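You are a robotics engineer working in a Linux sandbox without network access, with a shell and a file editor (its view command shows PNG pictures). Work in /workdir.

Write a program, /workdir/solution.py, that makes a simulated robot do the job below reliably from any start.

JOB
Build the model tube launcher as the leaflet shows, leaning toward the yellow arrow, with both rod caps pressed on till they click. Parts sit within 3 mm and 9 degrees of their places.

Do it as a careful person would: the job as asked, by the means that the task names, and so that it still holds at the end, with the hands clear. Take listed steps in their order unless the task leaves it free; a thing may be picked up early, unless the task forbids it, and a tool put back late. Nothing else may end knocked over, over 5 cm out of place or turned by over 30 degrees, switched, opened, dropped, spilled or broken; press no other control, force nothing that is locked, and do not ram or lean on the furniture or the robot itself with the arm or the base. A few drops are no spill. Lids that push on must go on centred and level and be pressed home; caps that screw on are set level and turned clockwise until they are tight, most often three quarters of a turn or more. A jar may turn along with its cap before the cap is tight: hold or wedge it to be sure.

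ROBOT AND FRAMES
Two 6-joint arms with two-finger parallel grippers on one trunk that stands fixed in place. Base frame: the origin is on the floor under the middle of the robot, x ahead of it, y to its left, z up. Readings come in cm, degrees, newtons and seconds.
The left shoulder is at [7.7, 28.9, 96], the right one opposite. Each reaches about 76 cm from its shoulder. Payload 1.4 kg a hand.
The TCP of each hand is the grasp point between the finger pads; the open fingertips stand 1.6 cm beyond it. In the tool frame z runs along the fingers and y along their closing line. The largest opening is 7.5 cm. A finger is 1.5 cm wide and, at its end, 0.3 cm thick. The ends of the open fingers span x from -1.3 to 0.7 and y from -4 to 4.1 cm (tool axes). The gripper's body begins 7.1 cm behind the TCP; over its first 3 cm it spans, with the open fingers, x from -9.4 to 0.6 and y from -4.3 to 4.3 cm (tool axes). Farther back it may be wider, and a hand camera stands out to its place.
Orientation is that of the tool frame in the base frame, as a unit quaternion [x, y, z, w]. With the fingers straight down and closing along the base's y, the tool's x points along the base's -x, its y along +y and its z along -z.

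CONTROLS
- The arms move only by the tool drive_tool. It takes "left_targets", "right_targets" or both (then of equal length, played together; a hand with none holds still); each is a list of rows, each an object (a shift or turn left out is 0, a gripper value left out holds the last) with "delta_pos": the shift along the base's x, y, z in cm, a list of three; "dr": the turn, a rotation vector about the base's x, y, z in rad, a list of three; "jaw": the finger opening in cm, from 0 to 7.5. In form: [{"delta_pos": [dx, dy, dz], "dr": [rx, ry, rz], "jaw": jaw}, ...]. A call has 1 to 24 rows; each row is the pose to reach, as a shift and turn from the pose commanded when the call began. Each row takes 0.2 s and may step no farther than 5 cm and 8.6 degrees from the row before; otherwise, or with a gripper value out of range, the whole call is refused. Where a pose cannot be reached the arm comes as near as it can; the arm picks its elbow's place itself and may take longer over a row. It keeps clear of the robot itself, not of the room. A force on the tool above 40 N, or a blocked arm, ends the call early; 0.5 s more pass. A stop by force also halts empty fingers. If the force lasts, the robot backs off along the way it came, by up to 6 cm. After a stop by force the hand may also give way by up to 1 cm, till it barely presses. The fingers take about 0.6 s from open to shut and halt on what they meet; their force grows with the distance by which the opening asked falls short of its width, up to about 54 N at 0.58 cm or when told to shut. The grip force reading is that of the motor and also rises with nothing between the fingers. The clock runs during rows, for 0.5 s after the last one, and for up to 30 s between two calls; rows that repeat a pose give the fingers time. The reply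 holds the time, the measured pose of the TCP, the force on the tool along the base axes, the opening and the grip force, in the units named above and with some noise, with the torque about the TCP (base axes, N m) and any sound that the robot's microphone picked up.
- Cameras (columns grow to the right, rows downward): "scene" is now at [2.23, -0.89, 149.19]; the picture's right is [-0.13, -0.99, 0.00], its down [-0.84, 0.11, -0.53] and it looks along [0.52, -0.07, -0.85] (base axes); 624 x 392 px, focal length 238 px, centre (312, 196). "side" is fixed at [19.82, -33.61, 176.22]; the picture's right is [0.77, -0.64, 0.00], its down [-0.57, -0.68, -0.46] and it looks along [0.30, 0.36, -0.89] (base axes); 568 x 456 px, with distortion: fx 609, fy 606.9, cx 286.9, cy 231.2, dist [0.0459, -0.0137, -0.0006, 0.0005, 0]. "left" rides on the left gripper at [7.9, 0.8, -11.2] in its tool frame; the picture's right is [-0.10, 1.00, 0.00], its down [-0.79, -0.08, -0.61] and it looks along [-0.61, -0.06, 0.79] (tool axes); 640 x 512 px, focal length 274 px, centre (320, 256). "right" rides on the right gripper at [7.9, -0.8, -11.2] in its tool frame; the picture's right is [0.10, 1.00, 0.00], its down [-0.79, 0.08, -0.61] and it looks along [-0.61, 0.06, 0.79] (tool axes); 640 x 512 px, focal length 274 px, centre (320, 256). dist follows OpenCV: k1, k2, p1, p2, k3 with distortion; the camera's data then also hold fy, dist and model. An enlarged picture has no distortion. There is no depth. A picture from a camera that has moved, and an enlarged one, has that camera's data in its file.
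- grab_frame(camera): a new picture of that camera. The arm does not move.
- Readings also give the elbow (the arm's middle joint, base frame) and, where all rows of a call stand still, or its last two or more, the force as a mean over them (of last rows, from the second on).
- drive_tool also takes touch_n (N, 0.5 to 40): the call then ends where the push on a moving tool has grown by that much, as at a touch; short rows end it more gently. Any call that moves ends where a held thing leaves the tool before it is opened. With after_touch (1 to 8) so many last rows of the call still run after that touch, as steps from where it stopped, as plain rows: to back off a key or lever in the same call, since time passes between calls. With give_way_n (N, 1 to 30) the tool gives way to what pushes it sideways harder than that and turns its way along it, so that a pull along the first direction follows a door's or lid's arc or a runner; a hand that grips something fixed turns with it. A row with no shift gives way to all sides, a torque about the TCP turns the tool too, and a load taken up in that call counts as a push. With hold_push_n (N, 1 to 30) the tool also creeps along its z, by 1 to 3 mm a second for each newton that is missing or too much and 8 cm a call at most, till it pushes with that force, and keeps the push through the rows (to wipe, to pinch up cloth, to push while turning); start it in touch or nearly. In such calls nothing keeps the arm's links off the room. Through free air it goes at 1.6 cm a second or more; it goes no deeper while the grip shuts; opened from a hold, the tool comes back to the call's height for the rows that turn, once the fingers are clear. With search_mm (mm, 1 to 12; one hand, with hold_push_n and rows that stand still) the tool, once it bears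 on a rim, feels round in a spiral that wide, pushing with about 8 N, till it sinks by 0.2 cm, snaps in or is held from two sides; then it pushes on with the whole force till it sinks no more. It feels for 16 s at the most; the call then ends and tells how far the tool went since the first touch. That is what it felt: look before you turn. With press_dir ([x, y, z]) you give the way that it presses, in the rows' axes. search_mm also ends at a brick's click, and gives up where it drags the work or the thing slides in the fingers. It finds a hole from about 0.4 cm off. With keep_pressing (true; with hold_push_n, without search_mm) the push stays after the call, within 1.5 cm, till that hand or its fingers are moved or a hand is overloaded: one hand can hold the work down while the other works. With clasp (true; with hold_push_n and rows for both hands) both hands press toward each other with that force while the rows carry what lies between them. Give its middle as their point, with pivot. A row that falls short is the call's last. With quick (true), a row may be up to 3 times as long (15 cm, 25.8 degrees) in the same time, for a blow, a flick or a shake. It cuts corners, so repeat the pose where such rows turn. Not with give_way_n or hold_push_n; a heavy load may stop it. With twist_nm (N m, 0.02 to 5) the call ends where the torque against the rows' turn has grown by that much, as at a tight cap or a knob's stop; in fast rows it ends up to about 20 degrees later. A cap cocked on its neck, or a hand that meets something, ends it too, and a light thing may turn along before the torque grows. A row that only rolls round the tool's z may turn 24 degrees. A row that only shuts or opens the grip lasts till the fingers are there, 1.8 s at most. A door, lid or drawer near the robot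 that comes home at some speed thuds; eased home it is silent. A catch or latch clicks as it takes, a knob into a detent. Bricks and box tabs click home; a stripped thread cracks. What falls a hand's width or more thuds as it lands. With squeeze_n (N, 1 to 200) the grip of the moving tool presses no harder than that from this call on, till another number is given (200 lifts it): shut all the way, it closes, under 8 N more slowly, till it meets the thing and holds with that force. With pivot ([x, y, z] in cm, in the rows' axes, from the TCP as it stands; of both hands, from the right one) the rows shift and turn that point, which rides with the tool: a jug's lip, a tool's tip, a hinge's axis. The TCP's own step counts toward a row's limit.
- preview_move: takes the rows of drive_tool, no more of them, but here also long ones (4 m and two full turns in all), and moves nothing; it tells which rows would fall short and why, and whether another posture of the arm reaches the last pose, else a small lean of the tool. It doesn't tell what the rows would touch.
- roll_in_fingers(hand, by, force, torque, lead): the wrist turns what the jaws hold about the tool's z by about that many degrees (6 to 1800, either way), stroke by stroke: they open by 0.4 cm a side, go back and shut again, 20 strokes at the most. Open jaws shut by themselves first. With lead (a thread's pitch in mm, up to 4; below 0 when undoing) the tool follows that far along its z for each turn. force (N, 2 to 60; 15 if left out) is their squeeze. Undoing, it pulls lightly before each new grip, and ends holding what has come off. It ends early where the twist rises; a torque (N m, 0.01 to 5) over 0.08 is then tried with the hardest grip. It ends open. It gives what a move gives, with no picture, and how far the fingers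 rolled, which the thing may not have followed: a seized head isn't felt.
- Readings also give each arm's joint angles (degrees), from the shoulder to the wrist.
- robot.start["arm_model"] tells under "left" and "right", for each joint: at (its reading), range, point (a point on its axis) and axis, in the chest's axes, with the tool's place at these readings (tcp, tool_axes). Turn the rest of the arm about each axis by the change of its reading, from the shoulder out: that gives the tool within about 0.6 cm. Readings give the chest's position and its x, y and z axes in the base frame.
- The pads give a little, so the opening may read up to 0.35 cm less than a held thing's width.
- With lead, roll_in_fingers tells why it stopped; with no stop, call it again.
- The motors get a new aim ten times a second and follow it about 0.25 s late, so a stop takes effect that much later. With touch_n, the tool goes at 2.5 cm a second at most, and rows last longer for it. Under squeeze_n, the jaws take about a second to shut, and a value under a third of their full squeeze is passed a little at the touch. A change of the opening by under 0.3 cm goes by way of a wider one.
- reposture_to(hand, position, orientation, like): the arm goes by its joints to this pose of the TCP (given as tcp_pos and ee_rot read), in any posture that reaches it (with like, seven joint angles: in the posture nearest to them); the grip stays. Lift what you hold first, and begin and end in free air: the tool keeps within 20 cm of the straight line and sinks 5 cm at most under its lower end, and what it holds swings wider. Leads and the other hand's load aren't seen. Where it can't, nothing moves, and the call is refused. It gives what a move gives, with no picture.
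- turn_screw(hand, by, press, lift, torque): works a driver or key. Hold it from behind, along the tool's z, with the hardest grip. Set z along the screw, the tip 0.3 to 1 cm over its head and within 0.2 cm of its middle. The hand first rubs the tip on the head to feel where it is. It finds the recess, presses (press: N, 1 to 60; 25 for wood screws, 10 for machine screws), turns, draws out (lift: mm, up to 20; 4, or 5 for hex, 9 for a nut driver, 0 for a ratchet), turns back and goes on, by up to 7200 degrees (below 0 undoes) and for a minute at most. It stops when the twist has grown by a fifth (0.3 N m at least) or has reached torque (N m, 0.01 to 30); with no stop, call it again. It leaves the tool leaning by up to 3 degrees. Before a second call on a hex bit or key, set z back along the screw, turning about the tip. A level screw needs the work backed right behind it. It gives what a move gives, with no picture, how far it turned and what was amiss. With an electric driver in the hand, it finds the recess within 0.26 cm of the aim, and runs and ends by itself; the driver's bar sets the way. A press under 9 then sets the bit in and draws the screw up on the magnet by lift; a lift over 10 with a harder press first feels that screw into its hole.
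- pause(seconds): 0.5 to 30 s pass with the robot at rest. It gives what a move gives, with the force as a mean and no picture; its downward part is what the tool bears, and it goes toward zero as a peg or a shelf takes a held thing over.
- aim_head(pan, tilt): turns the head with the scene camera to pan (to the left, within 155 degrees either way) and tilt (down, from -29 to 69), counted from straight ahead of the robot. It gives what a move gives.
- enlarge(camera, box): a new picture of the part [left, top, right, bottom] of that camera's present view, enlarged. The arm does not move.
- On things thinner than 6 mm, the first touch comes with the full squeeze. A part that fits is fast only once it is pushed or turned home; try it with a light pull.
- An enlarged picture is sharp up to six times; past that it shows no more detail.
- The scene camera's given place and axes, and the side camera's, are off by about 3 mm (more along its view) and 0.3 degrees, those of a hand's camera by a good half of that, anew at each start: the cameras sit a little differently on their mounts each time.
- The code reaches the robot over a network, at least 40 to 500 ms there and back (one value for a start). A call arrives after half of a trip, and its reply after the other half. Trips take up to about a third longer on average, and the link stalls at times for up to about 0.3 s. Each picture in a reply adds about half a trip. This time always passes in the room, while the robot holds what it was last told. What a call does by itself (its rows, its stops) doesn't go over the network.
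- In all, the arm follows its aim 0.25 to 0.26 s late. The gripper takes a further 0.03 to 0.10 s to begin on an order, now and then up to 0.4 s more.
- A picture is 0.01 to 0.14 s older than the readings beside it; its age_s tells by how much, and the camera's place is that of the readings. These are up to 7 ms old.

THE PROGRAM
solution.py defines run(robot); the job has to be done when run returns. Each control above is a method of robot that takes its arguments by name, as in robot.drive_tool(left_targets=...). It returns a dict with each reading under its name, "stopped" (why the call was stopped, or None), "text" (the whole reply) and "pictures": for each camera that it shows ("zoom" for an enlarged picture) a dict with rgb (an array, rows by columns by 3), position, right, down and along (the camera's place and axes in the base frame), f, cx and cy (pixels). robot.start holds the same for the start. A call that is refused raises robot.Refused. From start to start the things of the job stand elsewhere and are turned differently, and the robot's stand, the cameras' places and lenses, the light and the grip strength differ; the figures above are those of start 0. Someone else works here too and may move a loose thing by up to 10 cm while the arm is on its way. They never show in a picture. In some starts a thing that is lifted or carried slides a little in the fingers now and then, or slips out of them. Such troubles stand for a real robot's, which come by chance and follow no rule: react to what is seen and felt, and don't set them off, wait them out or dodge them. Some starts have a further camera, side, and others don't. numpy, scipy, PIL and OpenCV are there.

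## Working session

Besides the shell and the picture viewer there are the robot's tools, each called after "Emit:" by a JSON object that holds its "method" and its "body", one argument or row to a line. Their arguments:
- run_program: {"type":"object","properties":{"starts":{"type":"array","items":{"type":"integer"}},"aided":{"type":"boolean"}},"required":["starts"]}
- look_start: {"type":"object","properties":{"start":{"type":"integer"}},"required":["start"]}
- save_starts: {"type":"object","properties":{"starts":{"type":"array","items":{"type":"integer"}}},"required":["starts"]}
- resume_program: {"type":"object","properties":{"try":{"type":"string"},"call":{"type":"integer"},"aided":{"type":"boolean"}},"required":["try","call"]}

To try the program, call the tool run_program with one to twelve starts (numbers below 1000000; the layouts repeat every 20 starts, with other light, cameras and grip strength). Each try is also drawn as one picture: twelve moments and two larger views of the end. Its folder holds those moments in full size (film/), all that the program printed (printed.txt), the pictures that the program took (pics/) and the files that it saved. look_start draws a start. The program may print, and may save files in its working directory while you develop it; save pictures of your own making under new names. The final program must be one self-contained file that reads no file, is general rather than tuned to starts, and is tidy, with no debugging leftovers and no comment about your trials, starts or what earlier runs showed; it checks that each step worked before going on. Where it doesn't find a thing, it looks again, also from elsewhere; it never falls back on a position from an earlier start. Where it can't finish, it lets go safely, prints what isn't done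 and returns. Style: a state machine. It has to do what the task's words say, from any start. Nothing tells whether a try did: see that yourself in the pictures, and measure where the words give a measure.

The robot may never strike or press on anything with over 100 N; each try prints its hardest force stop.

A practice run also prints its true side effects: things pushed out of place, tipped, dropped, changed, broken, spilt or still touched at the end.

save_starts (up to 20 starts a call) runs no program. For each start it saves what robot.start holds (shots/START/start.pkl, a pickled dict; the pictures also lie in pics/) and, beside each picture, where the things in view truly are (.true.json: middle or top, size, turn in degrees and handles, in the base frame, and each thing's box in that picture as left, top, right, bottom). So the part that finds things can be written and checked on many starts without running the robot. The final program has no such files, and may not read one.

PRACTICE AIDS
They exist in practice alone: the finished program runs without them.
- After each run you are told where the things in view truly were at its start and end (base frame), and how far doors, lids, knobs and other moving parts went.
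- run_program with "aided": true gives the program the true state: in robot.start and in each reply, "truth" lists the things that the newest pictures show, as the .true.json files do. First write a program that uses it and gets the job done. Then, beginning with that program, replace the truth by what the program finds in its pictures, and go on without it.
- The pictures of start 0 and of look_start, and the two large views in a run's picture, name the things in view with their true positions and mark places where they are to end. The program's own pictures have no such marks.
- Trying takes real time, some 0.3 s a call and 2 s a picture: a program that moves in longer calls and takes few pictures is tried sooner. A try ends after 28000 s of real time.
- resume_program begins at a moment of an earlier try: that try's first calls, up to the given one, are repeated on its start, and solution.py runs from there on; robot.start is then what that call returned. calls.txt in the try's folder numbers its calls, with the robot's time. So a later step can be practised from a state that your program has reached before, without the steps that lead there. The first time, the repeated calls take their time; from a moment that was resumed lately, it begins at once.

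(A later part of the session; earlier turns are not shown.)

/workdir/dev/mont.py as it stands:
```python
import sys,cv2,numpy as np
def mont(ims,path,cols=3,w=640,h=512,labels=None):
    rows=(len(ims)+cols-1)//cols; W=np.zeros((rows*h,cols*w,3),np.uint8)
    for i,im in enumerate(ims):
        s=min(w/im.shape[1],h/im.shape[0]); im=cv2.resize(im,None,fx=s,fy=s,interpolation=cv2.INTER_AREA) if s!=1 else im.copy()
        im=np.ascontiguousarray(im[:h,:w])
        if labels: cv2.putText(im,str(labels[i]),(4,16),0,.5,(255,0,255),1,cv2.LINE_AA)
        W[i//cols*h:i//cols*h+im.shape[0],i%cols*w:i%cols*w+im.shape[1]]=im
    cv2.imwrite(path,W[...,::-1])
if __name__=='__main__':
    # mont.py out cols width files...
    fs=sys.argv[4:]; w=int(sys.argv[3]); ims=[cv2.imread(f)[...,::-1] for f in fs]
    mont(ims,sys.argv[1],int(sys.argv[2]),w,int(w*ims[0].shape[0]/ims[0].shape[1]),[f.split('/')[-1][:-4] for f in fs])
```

```bash
cd /workdir; grep -n "" runs/014_start1/log.txt | cut -d: -f2- | cut -c1-125 | awk 'NR>8' | head -150
```

```text
#26 carry open 4.96
  #29 obs 1.0 4.2 33.1 r 0 1.4 -0.8  (0.96/285 -0.7 1.6 -8.7 r 0.1 2.0 -0.9) (0.99/136 -1.4 -2.5 2.5 r 0.0 0.3 -0.2)
#29 aim 
  #31 obs 0.7 -0.2 24.0 r 0.4 0.2 0  (0.96/285 0 0 0 r 0.0 0 0.0) (1.00/145 1.1 -0.5 1.2 r -0.1 -0.1 0.0)
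  #38 obs -0.3 -1.1 17.5 r -0.1 -0.2 -0.1  (0.95/282 0 0 0.0 r 0 -0.1 0) (0.99/139 -0.7 -0.5 -0.5 r -0.1 0.2 0)
#38 enter 
  #40 obs -0.5 -0.2 7.1 r 0.0 -0.3 -0.1  (0.96/283 -0.1 0 0.0 r 0 0.0 0) (0.94/149 1.1 2.0 2.9 r 0.0 0.0 0.2)
  #42 obs -0.2 -0.2 1.1 r 0.1 -0.2 0  (0.95/282 0 0 0.0 r 0.0 0 0.0) (0.93/157 -0.1 0.4 -3.9 r 0.1 0.2 0.0)
#42 release 
#44 check 
CHECK cradle 0.9538043478260869 [-0.01 -0.02  0.04] [ 0.04 -0.04 -0.09]
#45 choose breech plate 
#45 approach 
  #48 see -7.7 -2.8 -28.7 r 0 -0.4 0.3  (0.97/315 2.4 -2.3 0.9 r 0.4 0.3 -0.1)
  #50 see -1.5 -0.1 -8.5 r -0.1 0 -0.2  (0.94/307 0.6 -0.6 0.2 r 0.1 0 0)
#51 close 
#53 carry open 5.51
  #55 obs 1.9 -2.8 95.0 r -0.1 0.2 -0.7  (0.98/294 0.1 -0.5 -0.2 r 0.0 -0.2 -0.2) (0.92/190 -1.4 2.9 -1.9 r -0.5 -0.2 0.0)
#55 aim 
  #59 obs -2.1 -0.4 73.5 r -0.1 -0.2 -0.2  (0.95/286 0 0 0.1 r 0 0.0 0.0) (0.97/156 1.2 0.8 -3.1 r 0.2 0.5 0.2)
  #64 obs -0.5 -0.7 63.5 r -0.1 0.1 0.2  (0.96/288 0 0 0.0 r 0.0 0 0.0) (0.97/140 0.9 0.7 1.0 r 0.2 -0.1 0.1)
#64 enter 
  #66 obs 0.6 0.7 56.4 r -0.1 -0.1 0.2  (0.98/295 -0.1 0 0 r 0.0 0.0 -0.1) (0.95/123 -0.3 -0.4 -0.5 r 0.0 0.1 0.0)
  #68 obs -0.5 0.5 41.0 r 0.2 0.2 0.1  (0.98/279 0 0 0.0 r 0 0.0 0.0) (0.92/143 0.1 -0.4 0 r -0.1 -0.1 0.0)
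  #70 obs -0.4 0.7 24.7 r 0.0 0.0 0.1  (0.97/276 0 0 0.0 r 0.0 0 0.0) (0.87/143 -0.4 -0.3 0.4 r 0 0.0 0)
  #72 obs -0.4 0.8 9.6 r -0.3 -0.1 0.1  (0.98/274 0 0 0 r 0.0 0 0.0) (0.96/156 0.4 -0.6 0.2 r 0.1 0.0 0.2)
  #74 obs -0.2 0.6 -0.2 r 0.2 -0.3 0.0  (0.96/260 0 0 0.0 r 0.0 0 0.0) (0.96/135 0.9 0.1 1.0 r -0.1 0.3 0.1)
#74 release 
#76 check 
CHECK breech plate 0.9872611464968153 [-0.04  0.07  0.03] [-0.04 -0.28  0.05]
#77 choose spacer 
#79 approach 
  #82 see -14.5 -2.3 -39.6 r -0.1 -0.4 0.1  (0.98/103 3.4 2.1 -1.4 r 0 0.0 0.0)
  #84 see -4.8 0.8 -9.5 r -0.3 -0.3 0.1  (0.97/102 -0.8 0.3 -0.9 r 0.0 0.1 0)
#85 close 
#87 carry open 1.39
  #89 obs -1.1 -4.2 76.4 r -0.8 1.4 0.8  (0.97/67 0.3 0.1 -0.4 r 0.1 0.5 0.0) (0.72/430 -0.1 4.7 1.3 r 1.0 -0.2 -0.1)
#89 aim 
  #91 obs -0.5 1.8 60.6 r 0.2 0.4 0.3  (0.99/68 -0.1 0 0 r 0 0.1 0) (0.68/413 1.1 -2.2 -1.1 r -0.2 0.1 -0.2)
  #95 obs -0.3 -2.0 51.5 r -0.3 -0.1 0.1  (0.97/67 -0.2 0 0.1 r 0 -0.2 0) (0.71/413 -0.6 2.2 0.7 r 0.1 -0.2 0)
  #97 obs 0.4 -1.1 51.7 r 0 -0.3 -0.2  (0.96/66 0 0 0 r 0.0 0.0 0.0) (0.69/404 -0.6 1.1 0.1 r 0.1 0.1 0.2)
#97 enter 
  #99 obs -1.0 0.6 47.5 r 3.3 -0.5 0.7  (0.97/67 -0.2 0 0.1 r 0 0.0 0) (0.70/403 1.1 -2.7 -0.1 r -2.2 0.2 -2.1)
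  #101 obs -0.6 0.7 47.4 r 1.7 -2.0 2.1  (0.99/68 0.1 0 -0.1 r -0.1 0.1 0) (0.74/426 -0.2 0 0.3 r 0 1.7 -2.2)
  #103 obs 2.4 0 39.3 r -1.3 0.8 -0.5  (1.00/69 0.3 0 -0.1 r -0.1 0.1 0.0) (0.71/406 0.2 -0.2 -0.4 r 0.9 -0.7 1.2)
  #105 obs 1.3 -0.3 20.5 r -1.4 1.4 -1.8  (0.96/66 -0.3 0 0.2 r 0.2 0.0 0) (0.71/391 0.5 0.6 1.3 r 0.4 -1.1 2.2)
  #107 obs 0.6 0 3.9 r -0.3 0.8 -1.5  (0.94/49 -0.4 0 0.1 r 0.1 0.4 0.0) (0.71/384 0.2 0.4 0 r -0.2 -0.3 1.2)
  #109 obs 1.0 0.2 -0.2 r 0.8 -0.6 -0.1  (1.00/26 0.1 0 0 r 0.0 -0.2 0.0) (0.73/399 -0.2 0 -0.1 r -0.7 0.2 -0.4)
#109 release 
#111 check 
CHECK spacer 0.9456521739130435 [ 0.04 -0.09 -0.00] [-0.08 -0.24 -0.00]
#112 choose spacer 
#112 approach 
  #115 see -11.6 1.6 -39.1 r 0.2 0.1 0.5  (0.96/99 3.8 -0.4 -2.2 r -0.2 0.1 0)
  #117 see -4.1 0.9 -9.6 r 0 -0.1 0.2  (0.99/103 -0.2 0.5 -0.6 r 0.0 0.1 0)
#120 close 
#122 carry open 1.39
  #124 obs -2.6 -0.2 80.4 r 0.6 0.9 0.9  (0.96/64 0.2 0.1 0.5 r 0.2 0.4 0) (0.62/382 1.8 -1.6 -1.5 r -0.4 0.4 -0.2)
#124 aim 
  #126 obs 1.1 1.8 59.9 r 0.2 0.2 0.3  (0.94/63 -0.1 0 0.1 r 0.0 0 0.0) (0.60/409 1.9 -2.1 -1.7 r -0.2 -0.2 -0.4)
  #131 obs 0.1 -1.8 51.1 r -0.6 0.1 -0.2  (0.99/66 -0.1 0 0.0 r -0.1 0.2 0) (0.63/415 -0.3 2.0 0.6 r 0.2 -0.2 0.2)
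  #133 obs -0.1 0.3 51.1 r 0.1 0.1 -0.1  (0.99/66 -0.1 0 0.1 r 0.1 -0.2 0.0) (0.61/403 0 0.2 0 r 0.0 0.0 0.1)
#133 enter 
  #135 obs -2.3 0.1 48.5 r -1.3 0.1 -1.7  (0.99/66 0.1 0 -0.1 r 0 0.0 0) (0.61/377 1.4 -0.7 -1.3 r 0.1 0.1 2.0)
  #137 obs -2.2 0.5 48.4 r -3.4 -0.8 -2.1  (0.97/65 0 0 0.0 r 0 0 0) (0.61/381 0.1 -0.2 -0.3 r 0.8 0.8 3.1)
  #139 obs -1.2 0.9 48.2 r -4.4 -2.0 -1.1  (1.00/64 0.1 0 0 r 0.0 0.2 0.0) (0.62/390 1.0 0.2 1.8 r 1.6 1.9 2.6)
  #141 obs 1.4 0.2 36.6 r 3.3 1.8 4.1  (1.00/67 -0.1 0 0.0 r -0.1 0.2 0.0) (0.77/519 -0.6 -2.4 0.4 r -1.1 -0.4 -4.1)
  #143 obs 1.5 -0.2 20.6 r 0.5 0.8 2.3  (0.97/62 0 0 0 r -0.1 0 0.0) (0.74/425 -2.3 3.5 -0.2 r 0.8 -0.3 -1.6)
  #145 obs 0.4 0.3 4.4 r 1.8 2.3 -0.1  (0.90/47 -0.4 -0.1 0.1 r 0.0 0.4 0.0) (0.71/404 -0.8 -0.3 -2.0 r -1.8 -1.8 -0.2)
  #147 obs 1.0 0.5 -0.4 r 0.7 -0.2 -0.1  (0.96/27 0.2 0 0 r 0.2 -0.3 0.0) (0.76/467 -0.6 0.4 -0.1 r -0.1 -0.1 -0.1)
#147 release 
#149 check 
CHECK spacer 0.9864864864864865 [ 0.12  0.06 -0.10] [ 0.18 -0.14 -0.00]
#150 choose guide plate 
#152 approach 
  #155 see -3.7 -0.7 -29.2 r -0.4 0.2 -0.6  (1.00/322 0.6 -1.8 -1.7 r 0.3 0.4 -0.3)
  #157 see -2.1 -0.4 -9.8 r -0.4 0.1 0  (1.00/321 0.3 -0.5 0.4 r 0 0 0)
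#159 close 
#161 carry open 5.51
  #163 obs -1.2 5.9 52.4 r -0.1 0.4 -1.2  (0.96/289 0.1 0 0.4 r -0.1 -0.5 0.2) (0.83/204 -3.1 -3.3 -2.8 r -0.4 0.2 0.8)
#163 aim 
  #165 obs -1.0 -1.8 33.4 r -0.3 0.1 -0.2  (0.95/286 0 0 0.0 r 0.1 0.1 0.0) (0.83/202 1.3 1.7 -0.3 r 0.0 0.0 0.2)
  #172 obs -0.2 1.4 24.7 r -0.1 0.1 0.0  (0.95/284 0 0 0 r 0.0 0 0) (0.88/174 -0.3 -1.5 0.6 r 0.0 -0.1 -0.1)
  #178 obs 1.1 0.3 24.9 r -0.3 -0.2 0.2  (0.96/289 0 0 0 r 0 0 0.0) (0.87/178 -1.1 -0.7 -0.3 r -0.1 0.2 -0.2)
  #181 obs 0.4 0.8 25.0 r -0.2 0 0.1  (0.95/285 0 0 0.0 r 0.0 0.0 0) (0.88/178 -0.1 -0.6 0 r -0.1 0.0 0.0)
#181 enter 
  #183 obs -0.2 -0.2 19.5 r -0.3 -0.1 -0.1  (0.96/289 0 0 0 r 0.0 0 0.0) (0.88/171 1.8 2.0 -0.5 r 0.4 -0.1 0.2)
  #185 obs 0 -0.3 12.3 r 0.3 0.3 -0.1  (0.96/287 0 0 0.0 r 0.0 0 0.0) (0.94/162 0.2 -0.3 1.0 r -0.3 -0.4 -0.3)
  #187 obs -0.3 -0.4 0.3 r 0 -1.0 0.1  (0.97/267 0 0 0.0 r 0 -0.1 0.0) (0.84/173 -1.0 -0.4 -0.7 r 0.1 1.0 0.1)
#187 release 
#189 check 
CHECK guide plate 0.9712460063897763 [-0.04 -0.03  0.02] [-0.02 -0.73  0.07]
#190 choose rod cap 
#192 approach 
  #195 see -10.1 0.6 -35.2 r -0.4 0.1 -0.1  (0.86/83 4.6 -0.4 -2.8 r -0.3 0.2 0.0)
  #197 see -4.4 1.5 -9.2 r -0.3 0.1 0.2  (0.86/82 -0.9 -1.7 -0.9 r -0.3 0.2 0)
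#199 close 
#201 carry open 1.50
  #204 obs 2.0 -2.4 40.9 r -0.7 0.9 0.7  (0.94/64 1.5 0.1 -0.9 r 0.3 0.0 0.0) (0.73/509 0.5 3.9 1.8 r 1.1 -0.7 0.2)
#204 aim 
  #206 obs 0.5 2.9 26.1 r 0.4 0.0 0.2  (0.87/59 0.2 0 -0.1 r -0.1 0.0 0) (0.70/509 1.5 -2.8 -0.8 r -0.3 -0.1 -0.4)
  #208 obs -0.9 -0.7 15.1 r 0.0 -0.1 0  (0.91/61 0 0 0.0 r 0 0.0 0) (0.72/508 0.3 0.6 0.0 r 0.1 0.0 0.0)
#208 enter 
  #210 obs -2.0 -1.0 10.4 r 2.4 -0.6 2.8  (0.90/60 0.1 0 -0.1 r -0.2 0.0 0.0) (0.74/516 0 0.2 0.1 r -0.8 0.3 -3.7)
  #212 obs 1.1 0.2 3.7 r -0.7 0.6 1.1  (0.91/58 -0.4 0 0.2 r 0.2 0.2 0.0) (0.75/513 -0.5 0.9 0.1 r 0.7 -0.3 -0.1)
  #214 obs 1.2 0.6 1.4 r 1.4 -0.2 0  (0.89/57 -0.2 0 0.1 r 0.0 0.1 0) (0.79/539 1.0 -0.5 1.8 r -1.1 0.0 -0.3)
#214 press 
   force 4 [-1.8, 0.25, 3.13] [-0.83  2.29  1.16  2.48 -0.82 -0.20]
  #216 obs 0.9 0.1 1.3 r 2.0 0.1 0.1  (0.90/46 -0.1 0 0.0 r 0 0 0) (0.78/533 -0.9 -0.3 -2.7 r -0.5 -0.1 -0.3)
   force 8 [-2.73, 1.59, 7.71] [-1.30  3.87  2.30  3.75 -1.59 -0.17]
  #218 obs 0.9 0.2 1.0 r 3.6 0.3 -0.1  (0.90/46 -0.1 0 0.1 r 0.0 0 0) (0.79/541 -0.2 -1.0 -0.9 r -1.4 0 -0.3)
  #219 TEXT heard: snap
   force 12 [-3.54, 2.47, 11.93] [-1.80  5.17  3.01  5.24 -1.99 -0.09]
  #220 obs 1.1 0.2 0.2 r 5.1 0.2 -0.3  (0.86/44 0 0 0 r -0.1 0.1 0.0) (0.78/537 -0.5 0 -0.7 r -1.2 0.2 -0.3)
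#221 release 
#223 check 
CHECK rod cap 0.8936170212765957 [ 0.11 -0.02  0.04] [ 0.40  0.57 -0.00]
#224 choose rod cap 
#224 approach 
  #227 see -12.7 2.4 -36.1 r 0.2 -0.4 0.6  (0.89/85 4.3 -3.0 -3.4 r -0.4 0.3 0.0)
  #229 see -4.1 -0.3 -9.9 r 0.3 -0.3 0.1  (0.89/85 0.1 0.3 -0.6 r 0 0.1 0)
#232 close 
#234 carry open 1.46
  #237 obs -1.4 -1.2 42.0 r 0.4 0.6 0.4  (0.94/61 0.4 0 -1.2 r -0.1 0.1 0) (0.63/445 1.1 -0.5 -1.2 r -0.4 0.1 -0.2)
#237 aim 
  #239 obs -1.1 1.5 23.3 r 0.1 0.5 0.4  (0.92/60 0.2 0 -0.1 r 0.1 -0.1 0.0) (0.65/505 2.0 -2.2 -1.4 r -0.1 -0.1 -0.2)
  #244 obs 0.2 -1.4 15.7 r -0.6 0 -0.1  (0.95/62 0 0 0 r -0.1 0.0 0.0) (0.69/532 -0.2 1.8 1.0 r 0.2 -0.2 0.1)
  #247 obs 0.2 -0.7 15.7 r -0.3 0 -0.3  (0.91/59 -0.1 0 0.0 r 0.1 0.0 0.0) (0.68/520 -0.8 0.5 -0.1 r 0.0 0.1 0.1)
#247 enter 
  #249 obs 1.0 0.8 7.9 r 0.1 -0.4 -0.2  (0.91/59 0 0 0 r -0.1 0 0) (0.68/514 0.8 -1.3 -1.4 r -0.1 0.0 -0.1)
  #251 obs 1.3 0 2.3 r 0.4 0.1 0.3  (0.89/58 -0.6 0 0.3 r -0.1 0.2 0.0) (0.73/549 0.3 -0.1 -0.1 r 0 0 -0.6)
  #253 obs 1.9 0.1 1.0 r -0.2 -0.5 -1.1  (0.92/60 -0.1 0 0.0 r 0.2 0.1 0.0) (0.69/501 -1.4 2.3 0.4 r 0.1 0 1.2)
#253 press 
   force 4 [-0.98, -0.53, 3.53] [-0.28  1.76  1.23  1.92 -0.88  0.12]
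  #255 obs 1.6 -0.2 0.9 r -2.3 0 -0.6  (0.89/48 0.2 -0.1 -0.1 r -0.2 -0.2 0.0) (0.70/509 1.1 -2.1 -0.5 r 1.5 -0.2 0.1)
   force 8 [-2.19, -0.18, 7.51] [-0.45  3.01  2.13  3.26 -1.85  0.16]
  #257 obs 1.3 -0.9 0.5 r -8.2 0.7 0  (0.89/49 -0.1 0.1 0 r 0.1 0.2 0.0) (0.68/488 -0.8 1.2 1.1 r 5.2 0.1 1.5)
#258 release 
#260 check 
CHECK rod cap 0.49382716049382713 [-0.18 -0.35 -0.24] [-3.30 -0.16  0.00]
#261 choose red tube 
#261 approach 
  #263 see -28.4 1.5 -51.3 r 0.5 -0.5 0.8  (0.85/123 3.2 -1.5 -1.9 r -0.1 -0.3 0)
  #265 see -4.1 -0.4 -8.3 r 0.2 0.3 0.2  (0.94/136 0.6 0.2 -0.2 r 0.0 -0.4 0)
#266 close 
#268 carry open 1.16
  #270 obs 5.7 1.5 110.4 r 2.3 3.5 -1.9  (0.60/84 6.2 0.8 -4.2 r 0.1 4.9 0) (0.59/226 -5.1 -5.6 3.4 r -2.7 1.8 1.6)
#270 aim 
  #272 obs 1.7 0.2 57.7 r 1.2 2.9 0.1  (0.79/109 1.5 0.1 -1.4 r -0.1 2.8 0.0) (0.68/399 -0.2 -1.5 -1.2 r -1.1 0.0 -0.6)
  #274 obs 0.4 -1.1 49.7 r 0.0 2.0 0  (0.77/105 -0.2 0 -0.7 r -0.1 2.1 0.0) (0.64/415 -1.2 1.7 -0.5 r 0.1 0.3 0.2)
```

```bash
cd /workdir; cut -c1-125 runs/014_start1/log.txt | awk 'NR>158' | head -22; tail -3 runs/014_start1/log.txt; python3 dev/mont.py pics/m0.png 3 520 runs/014_start1/f{097,139,220,257,261,265,270,274,280}.jpg; ls -la --time-style=full-iso runs/014_start1/{solution.py,state00.pkl,log.txt,film.png,f018.jpg,f280.jpg}
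```

```text
#274 enter 
  #276 obs 0.3 -0.7 43.8 r 1.0 -2.1 2.3  (0.91/106 1.0 -0.1 -0.1 r -0.2 0.3 0.0) (0.60/418 -0.8 0.8 -0.1 r -0.2 1.8 -2.5)
  #278 obs 3.2 1.0 43.6 r 0.9 -2.2 0.2  (0.82/95 0.5 -0.1 -0.1 r -0.1 -0.4 0.0) (0.59/406 2.1 -2.8 0.3 r -0.8 0.7 -0.9)
  #280 obs 3.6 1.2 42.8 r 0.9 0.5 0.4  (0.85/102 0.8 0 0.3 r 0.0 -1.1 0.0) (0.58/400 -1.6 2.8 -0.2 r 0.7 -2.8 -0.6)
  #282 obs -8.7 3.8 43.2 r 1.4 -1.6 -0.8  (0.87/104 0.2 -0.1 0.1 r -0.1 -0.4 0.0) (0.58/455 0.5 0.1 1.6 r 0.6 0 0.0)
#283 aim 
  #285 obs -5.2 -0.1 55.9 r -0.1 1.7 0.2  (0.76/105 -2.1 0.1 -0.2 r 0.2 1.6 0.0) (0.61/412 1.3 -0.4 0.5 r 0.0 0.0 0)
  #289 obs -0.6 2.7 50.9 r 0.1 1.2 0.6  (0.81/112 -0.2 -0.1 -0.3 r -0.1 1.1 0.0) (0.61/397 0.5 -2.4 -0.9 r -0.2 0.1 -0.3)
  #296 obs 1.5 -1.1 49.8 r 0.1 0.4 -0.5  (0.78/109 -0.3 -0.1 0 r -0.1 0.7 0.0) (0.65/410 -0.7 1.4 -0.2 r 0.1 0.1 0.3)
  #301 obs 0.8 -0.9 48.6 r -0.1 0.9 -0.1  (0.79/110 0.3 0 -0.2 r -0.1 0.9 0.0) (0.61/397 -0.3 0.5 -0.1 r 0.0 0 0.1)
  #308 obs 0.5 -0.3 49.5 r 0.0 -0.4 -0.1  (0.83/116 0 0 0.1 r 0 -0.4 0) (0.61/394 -0.6 0.5 0.4 r 0 0 0.0)
#308 enter 
  #310 obs -1.3 -0.9 43.0 r -0.1 -1.0 -0.1  (0.89/102 0.4 0 0.1 r 0.0 -0.6 0) (0.60/424 1.0 -2.0 -1.5 r -0.1 0.3 -0.1)
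  #312 obs 0.7 -0.1 43.0 r 1.1 -2.9 0.8  (0.87/101 0.3 0 -0.1 r 0.0 0.3 0.0) (0.56/397 -2.4 -0.4 0.1 r -0.4 2.7 -1.2)
  #314 obs 4.2 1.1 43.1 r 0.7 -0.3 0.4  (0.86/101 0.1 0 0.4 r 0.1 -1.9 0) (0.61/409 2.8 0.3 0.2 r 0.3 -2.5 -0.9)
  #316 obs 2.6 -0.8 43.4 r 1.1 -2.3 -2.6  (0.90/106 0.7 0 0.1 r 0 -0.3 0) (0.62/436 -2.9 2.0 -0.4 r -0.1 -0.2 0.7)
  #318 obs -4.8 3.2 43.2 r 0.3 -1.1 -0.7  (0.89/104 0.2 -0.1 0.1 r -0.1 -0.2 0) (0.58/436 -0.1 0.6 0.6 r 0 0 -0.1)
#319 aim 
  #321 obs -5.6 1.6 55.7 r -0.2 1.6 0.9  (0.77/106 -2.0 0 -0.1 r 0.1 1.2 0.0) (0.60/404 2.0 -0.6 2.2 r 0.5 -0.2 -0.4)
  #326 obs 0 1.0 52.2 r 0.3 0.5 -0.1  (0.76/105 -0.1 0 -0.1 r 0 0.5 0.0) (0.63/392 0.7 -1.8 -1.0 r -0.2 0.0 -0.1)
#326 enter 
  #328 obs 0.8 0.1 42.6 r 0.6 -2.7 0.9  (0.84/98 0.7 0 -0.1 r 0.0 -0.1 0) (0.58/406 -3.7 -1.9 -1.0 r -0.4 2.5 -1.0)

left offset [ 1.92 -1.98  1.90 -1.73  3.84 -1.52] eye [  7.92   0.86 -11.30] fr [ 0.09 -0.25 -0.44  0.22  0.12  0.17  0.35  1.72  0.92  1.06  0.90  0.63]
right offset [ 0.21  0.87 -1.92  2.33  0.82 -0.02] eye [  8.04  -0.72 -11.48] fr [-0.03 -0.49  0.02 -0.10  0.18  0.09  0.39  1.72  1.14  1.15  0.99  0.64]
-rw-r--r-- 1 agent agent   78429 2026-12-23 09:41:58.610303032 +0000 runs/014_start1/f280.jpg
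-rw-r--r-- 1 agent agent 1461180 1970-01-01 00:00:00.000000000 +0000 runs/014_start1/film.png
-rw-r--r-- 1 agent agent   14957 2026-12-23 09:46:32.385174069 +0000 runs/014_start1/log.txt
-rw-r--r-- 1 agent agent   55872 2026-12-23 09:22:48.434848751 +0000 runs/014_start1/solution.py
-rw-r--r-- 1 agent agent 9358790 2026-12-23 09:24:01.773327424 +0000 runs/014_start1/state00.pklls: cannot access 'runs/014_start1/f018.jpg': No such file or directory
```

View /workdir/pics/m0.png

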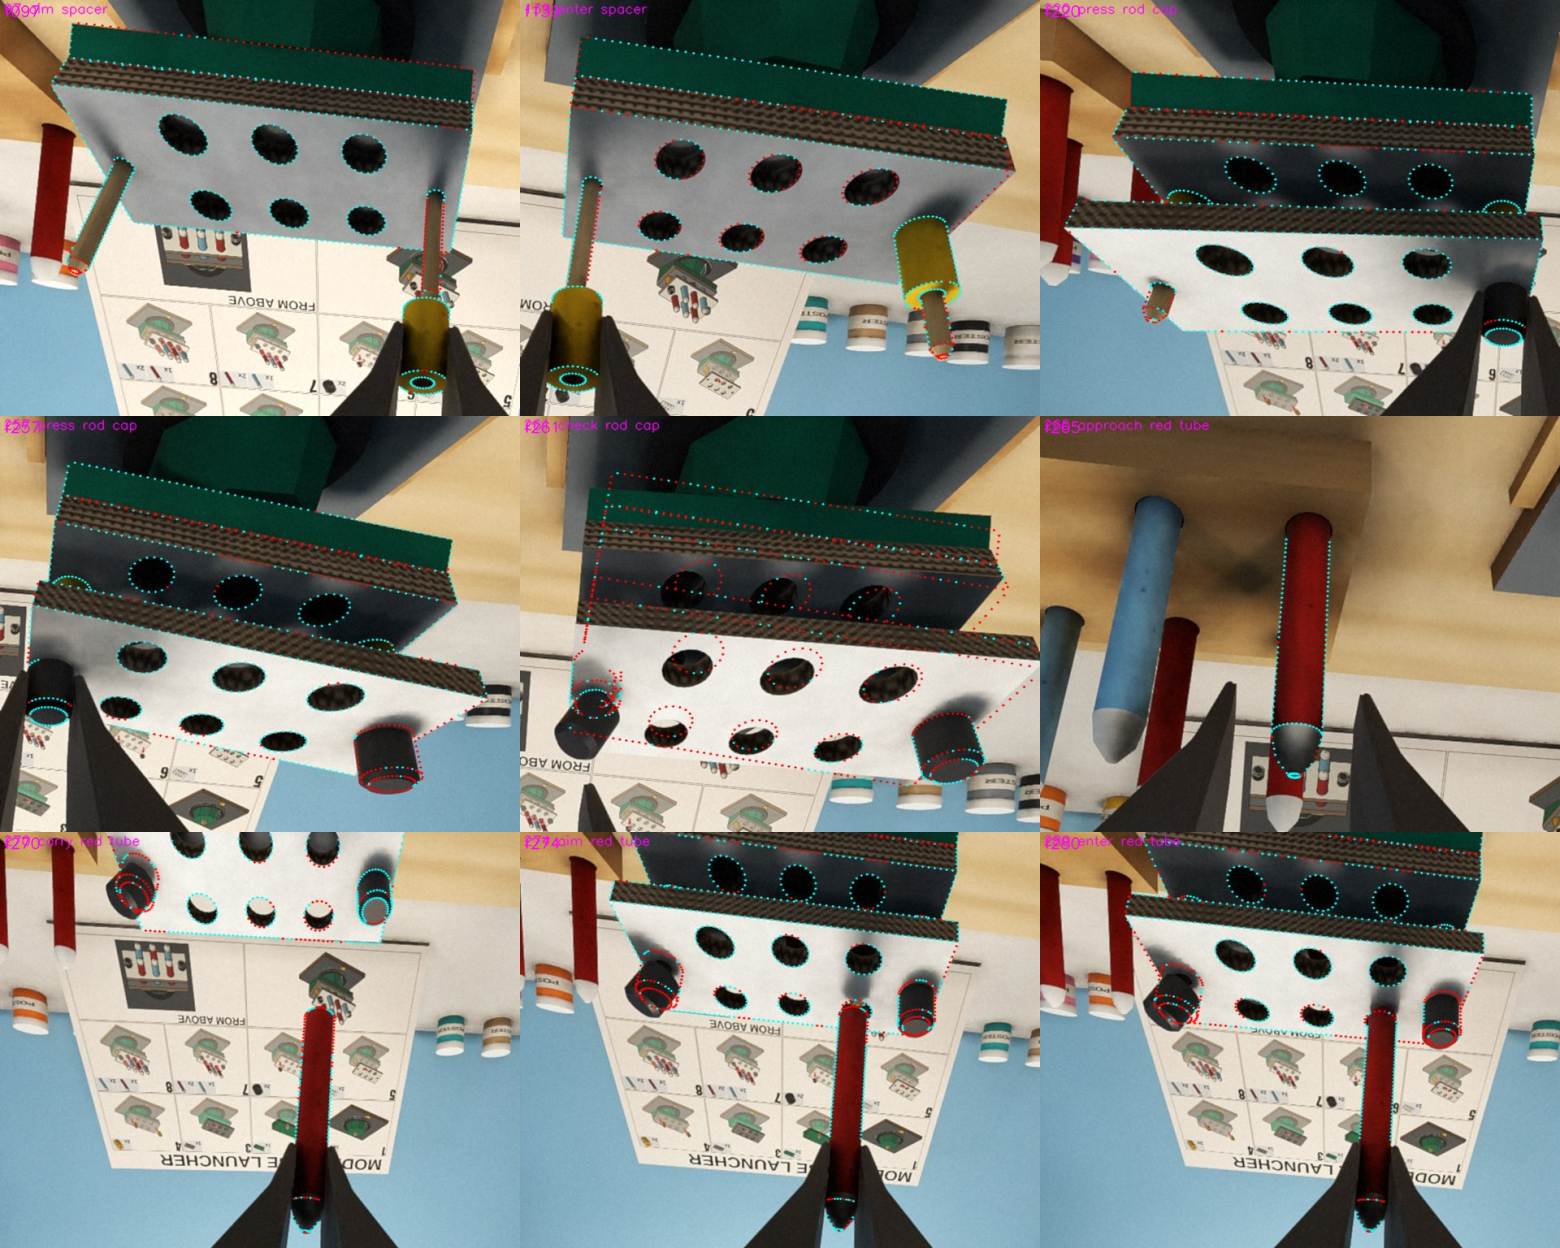

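```bash
cd /workdir/dev; wc -l *.py; cat build.sh; cat p1_geom.py p2_models.py
```

```text
   18 ana1.py
   17 ana2.py
   23 ana2b.py
   12 ana3.py
   14 ana3b.py
   10 ana5.py
    7 ana6.py
   12 ana7.py
   57 base.py
  106 dbg.py
   17 exp1.py
   31 exp2.py
   33 exp3.py
   16 exp4.py
   24 exp5.py
   16 exp6.py
    9 fake.py
   51 geo0.py
   36 geo1.py
   47 geo2.py
   42 geo3.py
   18 geo4.py
   19 kin2.py
   18 kin_test.py
   40 mock.py
   39 models_par.py
   13 mont.py
  198 p1_geom.py
   77 p2_models.py
  170 p3_fit.py
  187 p4_arm.py
  117 p5_find.py
  311 p6_job.py
   35 photo1.py
    9 t_find.py
 1849 total
#!/bin/bash
# build.sh [stop_after] [resume state]   |  build.sh final
cd /workdir/dev
cat p1_geom.py p2_models.py p3_fit.py p4_arm.py p5_find.py p6_job.py > ../solution.py
if [ "$1" != final ]; then cat dbg.py >> ../solution.py; echo "STOP_AFTER = ${1:-99}; RESUME = '$2'" >> ../solution.py; fi
cd ..; python3 -c "import solution"
"""Builds the model tube launcher with two arms, guided by the head and hand cameras.

Every part has a small solid model whose edges are fitted to the pictures. The arms'
own readings are only good to some millimetres and degrees, so each grasp and each
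fit is aimed by where the hand's camera sees the part and its place.
Lengths are in cm, angles in degrees unless a rotation vector is meant.
"""
import cv2
import numpy as np
from scipy.spatial import ConvexHull
from scipy.spatial.transform import Rotation

inv = np.linalg.inv
norm = np.linalg.norm
X, Y, Z = np.eye(3)


# ---------------------------------------------------------------- poses

def turn(vector):
    """Rotation matrix of a rotation vector (rad)."""
    return cv2.Rodrigues(np.asarray(vector, float))[0]


def turn_vector(matrix):
    return Rotation.from_matrix(matrix[:3, :3]).as_rotvec()


def pose(rotation=np.eye(3), position=(0, 0, 0)):
    out = np.eye(4)
    out[:3, :3] = rotation
    out[:3, 3] = position
    return out


def shift(x=0.0, y=0.0, z=0.0):
    return pose(position=(x, y, z))


def spin(axis, degrees):
    return pose(turn(np.radians(degrees) * np.asarray(axis)))


def apply(transform, points):
    return np.asarray(points, float) @ transform[:3, :3].T + transform[:3, 3]


def unit(vector):
    vector = np.asarray(vector, float)
    return vector / np.maximum(norm(vector, axis=-1, keepdims=True), 1e-12)


def angle(a, b):
    return np.degrees(np.arccos(np.clip(unit(a) @ unit(b), -1, 1)))


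def swing(a, b):
    """The least rotation that takes direction a to direction b."""
    return turn(unit(np.cross(a, b)) * np.radians(angle(a, b)))


def difference(goal, start):
    """The shift and the rotation vector, in the outer frame, that lead from start to goal."""
    return np.r_[goal[:3, 3] - start[:3, 3], turn_vector(goal[:3, :3] @ start[:3, :3].T)]


def heading(transform):
    return np.degrees(np.arctan2(transform[1, 0], transform[0, 0]))


# ---------------------------------------------------------------- solid models

class Shape:
    """Points along a thing's edges, and the convex solids that it is made of."""

    def __init__(self):
        self.point = np.zeros((0, 3))
        self.tangent = np.zeros((0, 3))
        self.faces = np.zeros((0, 2, 3))
        self.cones = []
        self.solids = []

    def _edge(self, point, tangent, first, second):
        point, tangent, first, second = np.broadcast_arrays(point, tangent, first, second)
        self.point = np.vstack([self.point, point])
        self.tangent = np.vstack([self.tangent, unit(tangent)])
        self.faces = np.vstack([self.faces, np.stack([first, second], 1)])

    def line(self, a, b, first, second, pitch=0.25):
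        a, b = np.asarray(a, float), np.asarray(b, float)
        count = max(2, int(round(norm(b - a) / pitch)))
        along = (np.arange(count)[:, None] + 0.75) / (count + 0.5)
        self._edge(a + along * (b - a), b - a, first, second)
        return self

    def solid(self, corners):
        corners = np.asarray(corners, float)
        planes = np.unique(ConvexHull(corners).equations.round(5), axis=0)
        middle = corners.mean(0)
        self.solids.append((planes, middle, norm(corners - middle, axis=1).max()))
        return self

    def block(self, lower, upper, pitch=0.25):
        """A convex block between two outlines of equally many corners."""
        lower, upper = np.asarray(lower, float), np.asarray(upper, float)
        middle = (lower.mean(0) + upper.mean(0)) / 2

        def outward(a, b, c):
            normal = unit(np.cross(b - a, c - a))
            return normal * np.sign(normal @ (a - middle))

        count = len(lower)
        sides = [outward(lower[i], lower[(i + 1) % count], upper[i]) for i in range(count)]
        for i, side in enumerate(sides):
            j = (i + 1) % count
            self.line(lower[i], lower[j], side, outward(*lower[:3]), pitch)
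            self.line(upper[i], upper[j], side, outward(*upper[:3]), pitch)
            self.line(lower[i], upper[i], side, sides[i - 1], pitch)
        return self.solid(np.vstack([lower, upper]))

    def circle(self, x, y, z, radius, first=(0, 1), second=(0, 1), count=24):
        """A rim about z; the normals of the faces that meet in it are (radial, axial)."""
        radial = ring(1.0, 0.0, count)
        self._edge(radial * radius + (x, y, z), np.cross(Z, radial),
                   first[0] * radial + first[1] * Z, second[0] * radial + second[1] * Z)
        return self

    def lathe(self, profile, rims, y=0.0, count=24):
        """A convex round body from (radius, z) pairs; rims lists those that show as edges."""
        steps = np.diff(np.asarray(profile, float), axis=0)
        normals = [(0, -1)] + [unit((dz, -dr)) for dr, dz in steps] + [(0, 1)]
        for i in rims:
            self.circle(0, y, profile[i][1], profile[i][0], normals[i], normals[i + 1], count)
        for (r0, z0), (r1, z1) in zip(profile, profile[1:]):
            self.cones.append((np.array([0, y, z0]), np.array([0, y, z1]), r0, r1))
        return self.solid(np.vstack([ring(r, z, 12) + y * Y for r, z in profile]))

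    def add(self, other, place=np.eye(4)):
        rotation = place[:3, :3]
        self._edge(apply(place, other.point), other.tangent @ rotation.T,
                   other.faces[:, 0] @ rotation.T, other.faces[:, 1] @ rotation.T)
        self.cones += [(apply(place, a), apply(place, b), r0, r1) for a, b, r0, r1 in other.cones]
        self.solids += [(planes @ inv(place), apply(place, middle), radius)
                        for planes, middle, radius in other.solids]
        return self

    def outline(self, eye):
        """Points and tangents of the edges and outlines that show from eye."""
        sight = unit(eye - self.point)
        facing = np.einsum('nkc,nc->nk', self.faces, sight)
        sliver = (facing.min(1) > 0) & (facing.min(1) < 0.06)
        shown = (facing.max(1) > 0.06) & ~sliver
        points, tangents = [self.point[shown]], [self.tangent[shown]]
        for a, b, r0, r1 in self.cones:
            length = norm(b - a)
            axis = (b - a) / length
            height = (eye - a) @ axis
            across = eye - a - height * axis
            cosine = (r0 + (r1 - r0) * height / length) / max(norm(across), 1e-6)
            if abs(cosine) >= 0.98:
                continue
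            count = max(2, int(round(length / 0.18)))
            along = (np.arange(count)[:, None] + 0.5) / count
            for side in (-1, 1):
                radial = cosine * unit(across) + side * np.sqrt(1 - cosine ** 2) * np.cross(axis, unit(across))
                start, end = a + r0 * radial, b + r1 * radial
                points.append(start + along * (end - start))
                tangents.append(np.tile(unit(end - start), (count, 1)))
        points, tangents = np.vstack(points), np.vstack(tangents)
        free = ~self.hides(points, eye, -0.03)
        return points[free], tangents[free]

    def hides(self, points, eye, margin):
        """Which points lie behind (or in) this thing, grown by margin, as seen from eye."""
        hidden = np.zeros(len(points), bool)
        rays = eye - points
        sight = unit(rays)
        for planes, middle, radius in self.solids:
            near = np.flatnonzero(norm(np.cross(middle - points, sight), axis=1) < radius + abs(margin))
            depth = points[near] @ planes[:, :3].T + planes[:, 3] - margin
            rate = rays[near] @ planes[:, :3].T
            rate[np.abs(rate) < 1e-9] = 1e-9
            reach = -depth / rate
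            enter = np.where(rate < 0, reach, 0).max(1, initial=0)
            leave = np.where(rate > 0, reach, 1).min(1, initial=1)
            hidden[near[enter < leave]] = True
        return hidden


def ring(radius, z, count):
    angles = (np.arange(count) + 0.5) * 2 * np.pi / count
    return np.column_stack([radius * np.cos(angles), radius * np.sin(angles), np.full(count, z)])


def square(half_x, half_y, z):
    return [(-half_x, -half_y, z), (half_x, -half_y, z), (half_x, half_y, z), (-half_x, half_y, z)]


# ---------------------------------------------------------------- the kit and the hand

DOWN = pose(np.diag([-1.0, 1.0, -1.0]))
SLOPE = shift(z=2.366) @ spin(Y, -25)
PEG_FOOT, PEG_TOP = 4.5, 5.9
ROD_Y, ROD_LENGTH = 5.6, 6.2
BREECH, SPACER, GUIDE, CAP, TUBE = 1.4, 2.6, 1.0, 1.7, 10.4
STACK = BREECH + SPACER + GUIDE
TUBE_FOOT = 0.3
RACK_HOLES = [(x, y) for x in (-3, 3) for y in (-4.8, 0, 4.8)]
ARROW = [(-6.3, 0, 1.22), (-4.9, -1.2, 1.22), (-4.9, 1.2, 1.22)]


def mount_shape():
    shape = Shape().block(square(6.5, 7.5, 0), square(6.5, 7.5, 1.2), 0.4)
    shape.lathe([(4.39, 1.2), (4.39, 1.8)], [0, 1], count=56)
    shape.block(ring(3.4, 1.8, 8), ring(2.8, PEG_FOOT, 8))
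    shape.block(square(0.5, 0.5, PEG_FOOT), square(0.5, 0.5, 5.6), 0.15)
    shape.block(square(0.5, 0.5, 5.6), square(0.35, 0.35, PEG_TOP), 0.15)
    for i in range(3):
        shape.line(ARROW[i - 1], ARROW[i], Z, Z, 0.2)
    return shape


def cradle_shape():
    foot = square(2.5, 6.5, 0)
    top = [(x, y, SLOPE[2, 3] + x * SLOPE[2, 0] / SLOPE[0, 0]) for x, y, _ in foot]
    rods = Shape()
    for y in (-ROD_Y, ROD_Y):
        rods.lathe([(0.3, 0), (0.3, ROD_LENGTH - 0.3), (0.135, ROD_LENGTH)], [0, 1, 2], y, 12)
    return Shape().block(foot, top).add(rods, SLOPE)


def plate_shape(height):
    shape = Shape().block(square(2.8, 6.5, 0), square(2.8, 6.5, height))
    for y in (-3, 0, 3):
        shape.circle(-1.5, y, height, 0.75, count=20).circle(1.5, y, height, 0.75, count=20)
    return shape.circle(0, -ROD_Y, height, 0.33, count=12).circle(0, ROD_Y, height, 0.33, count=12)


def spacer_shape():
    return Shape().lathe([(0.75, 0), (0.75, SPACER)], [0, 1], count=36).circle(0, 0, SPACER, 0.35)


def cap_shape():
    return Shape().lathe([(0.8, 0), (0.8, 1.5), (0.6, CAP)], [0, 1, 2], count=36)


def tube_shape():
    shape = Shape().lathe([(0.7, 0), (0.7, 9.2), (0.53, 9.9), (0.15, TUBE)], [0, 3], count=36)
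    return shape.circle(0, 0, 9.2, 0.7, (1, 0), (1, 0), 36)


def rack_shape():
    shape = Shape().block(square(4.7, 6.5, 0), square(4.7, 6.5, 2.2), 0.4)
    for x, y in RACK_HOLES:
        shape.circle(x, y, 2.2, 0.78)
    return shape


def hand_shape(opening):
    """The fingers and the gripper's body in the tool's frame."""
    shape = Shape().solid(np.array(square(5, 5.5, -6.3) + square(5, 5.5, -10)) - 4.4 * X)
    for side in (-1, 1):
        inner = side * (opening / 2 + 0.1)
        cuts = [np.array([(back, inner, z), (front, inner, z), (front, inner + side * thick, z),
                          (back, inner + side * thick, z)])
                for z, back, front, thick in ((1.6, -1.09, 0.55, 0.2), (-1.16, -2.99, 0.6, 0.65),
                                              (-4.5, -5.15, 0.64, 2.0), (-6.5, -6.45, 0.66, 2.4))]
        for a, b in zip(cuts, cuts[1:]):
            shape.solid(np.vstack([a, b]))
        for a, b in zip(cuts[:2], cuts[1:3]):
            shape.line(a[0], b[0], -X, -side * Y, 0.15).line(a[2], b[2], X, X, 0.15)
        shape.line(cuts[0][1], cuts[0][2], X, X, 0.05)
    return shape
```

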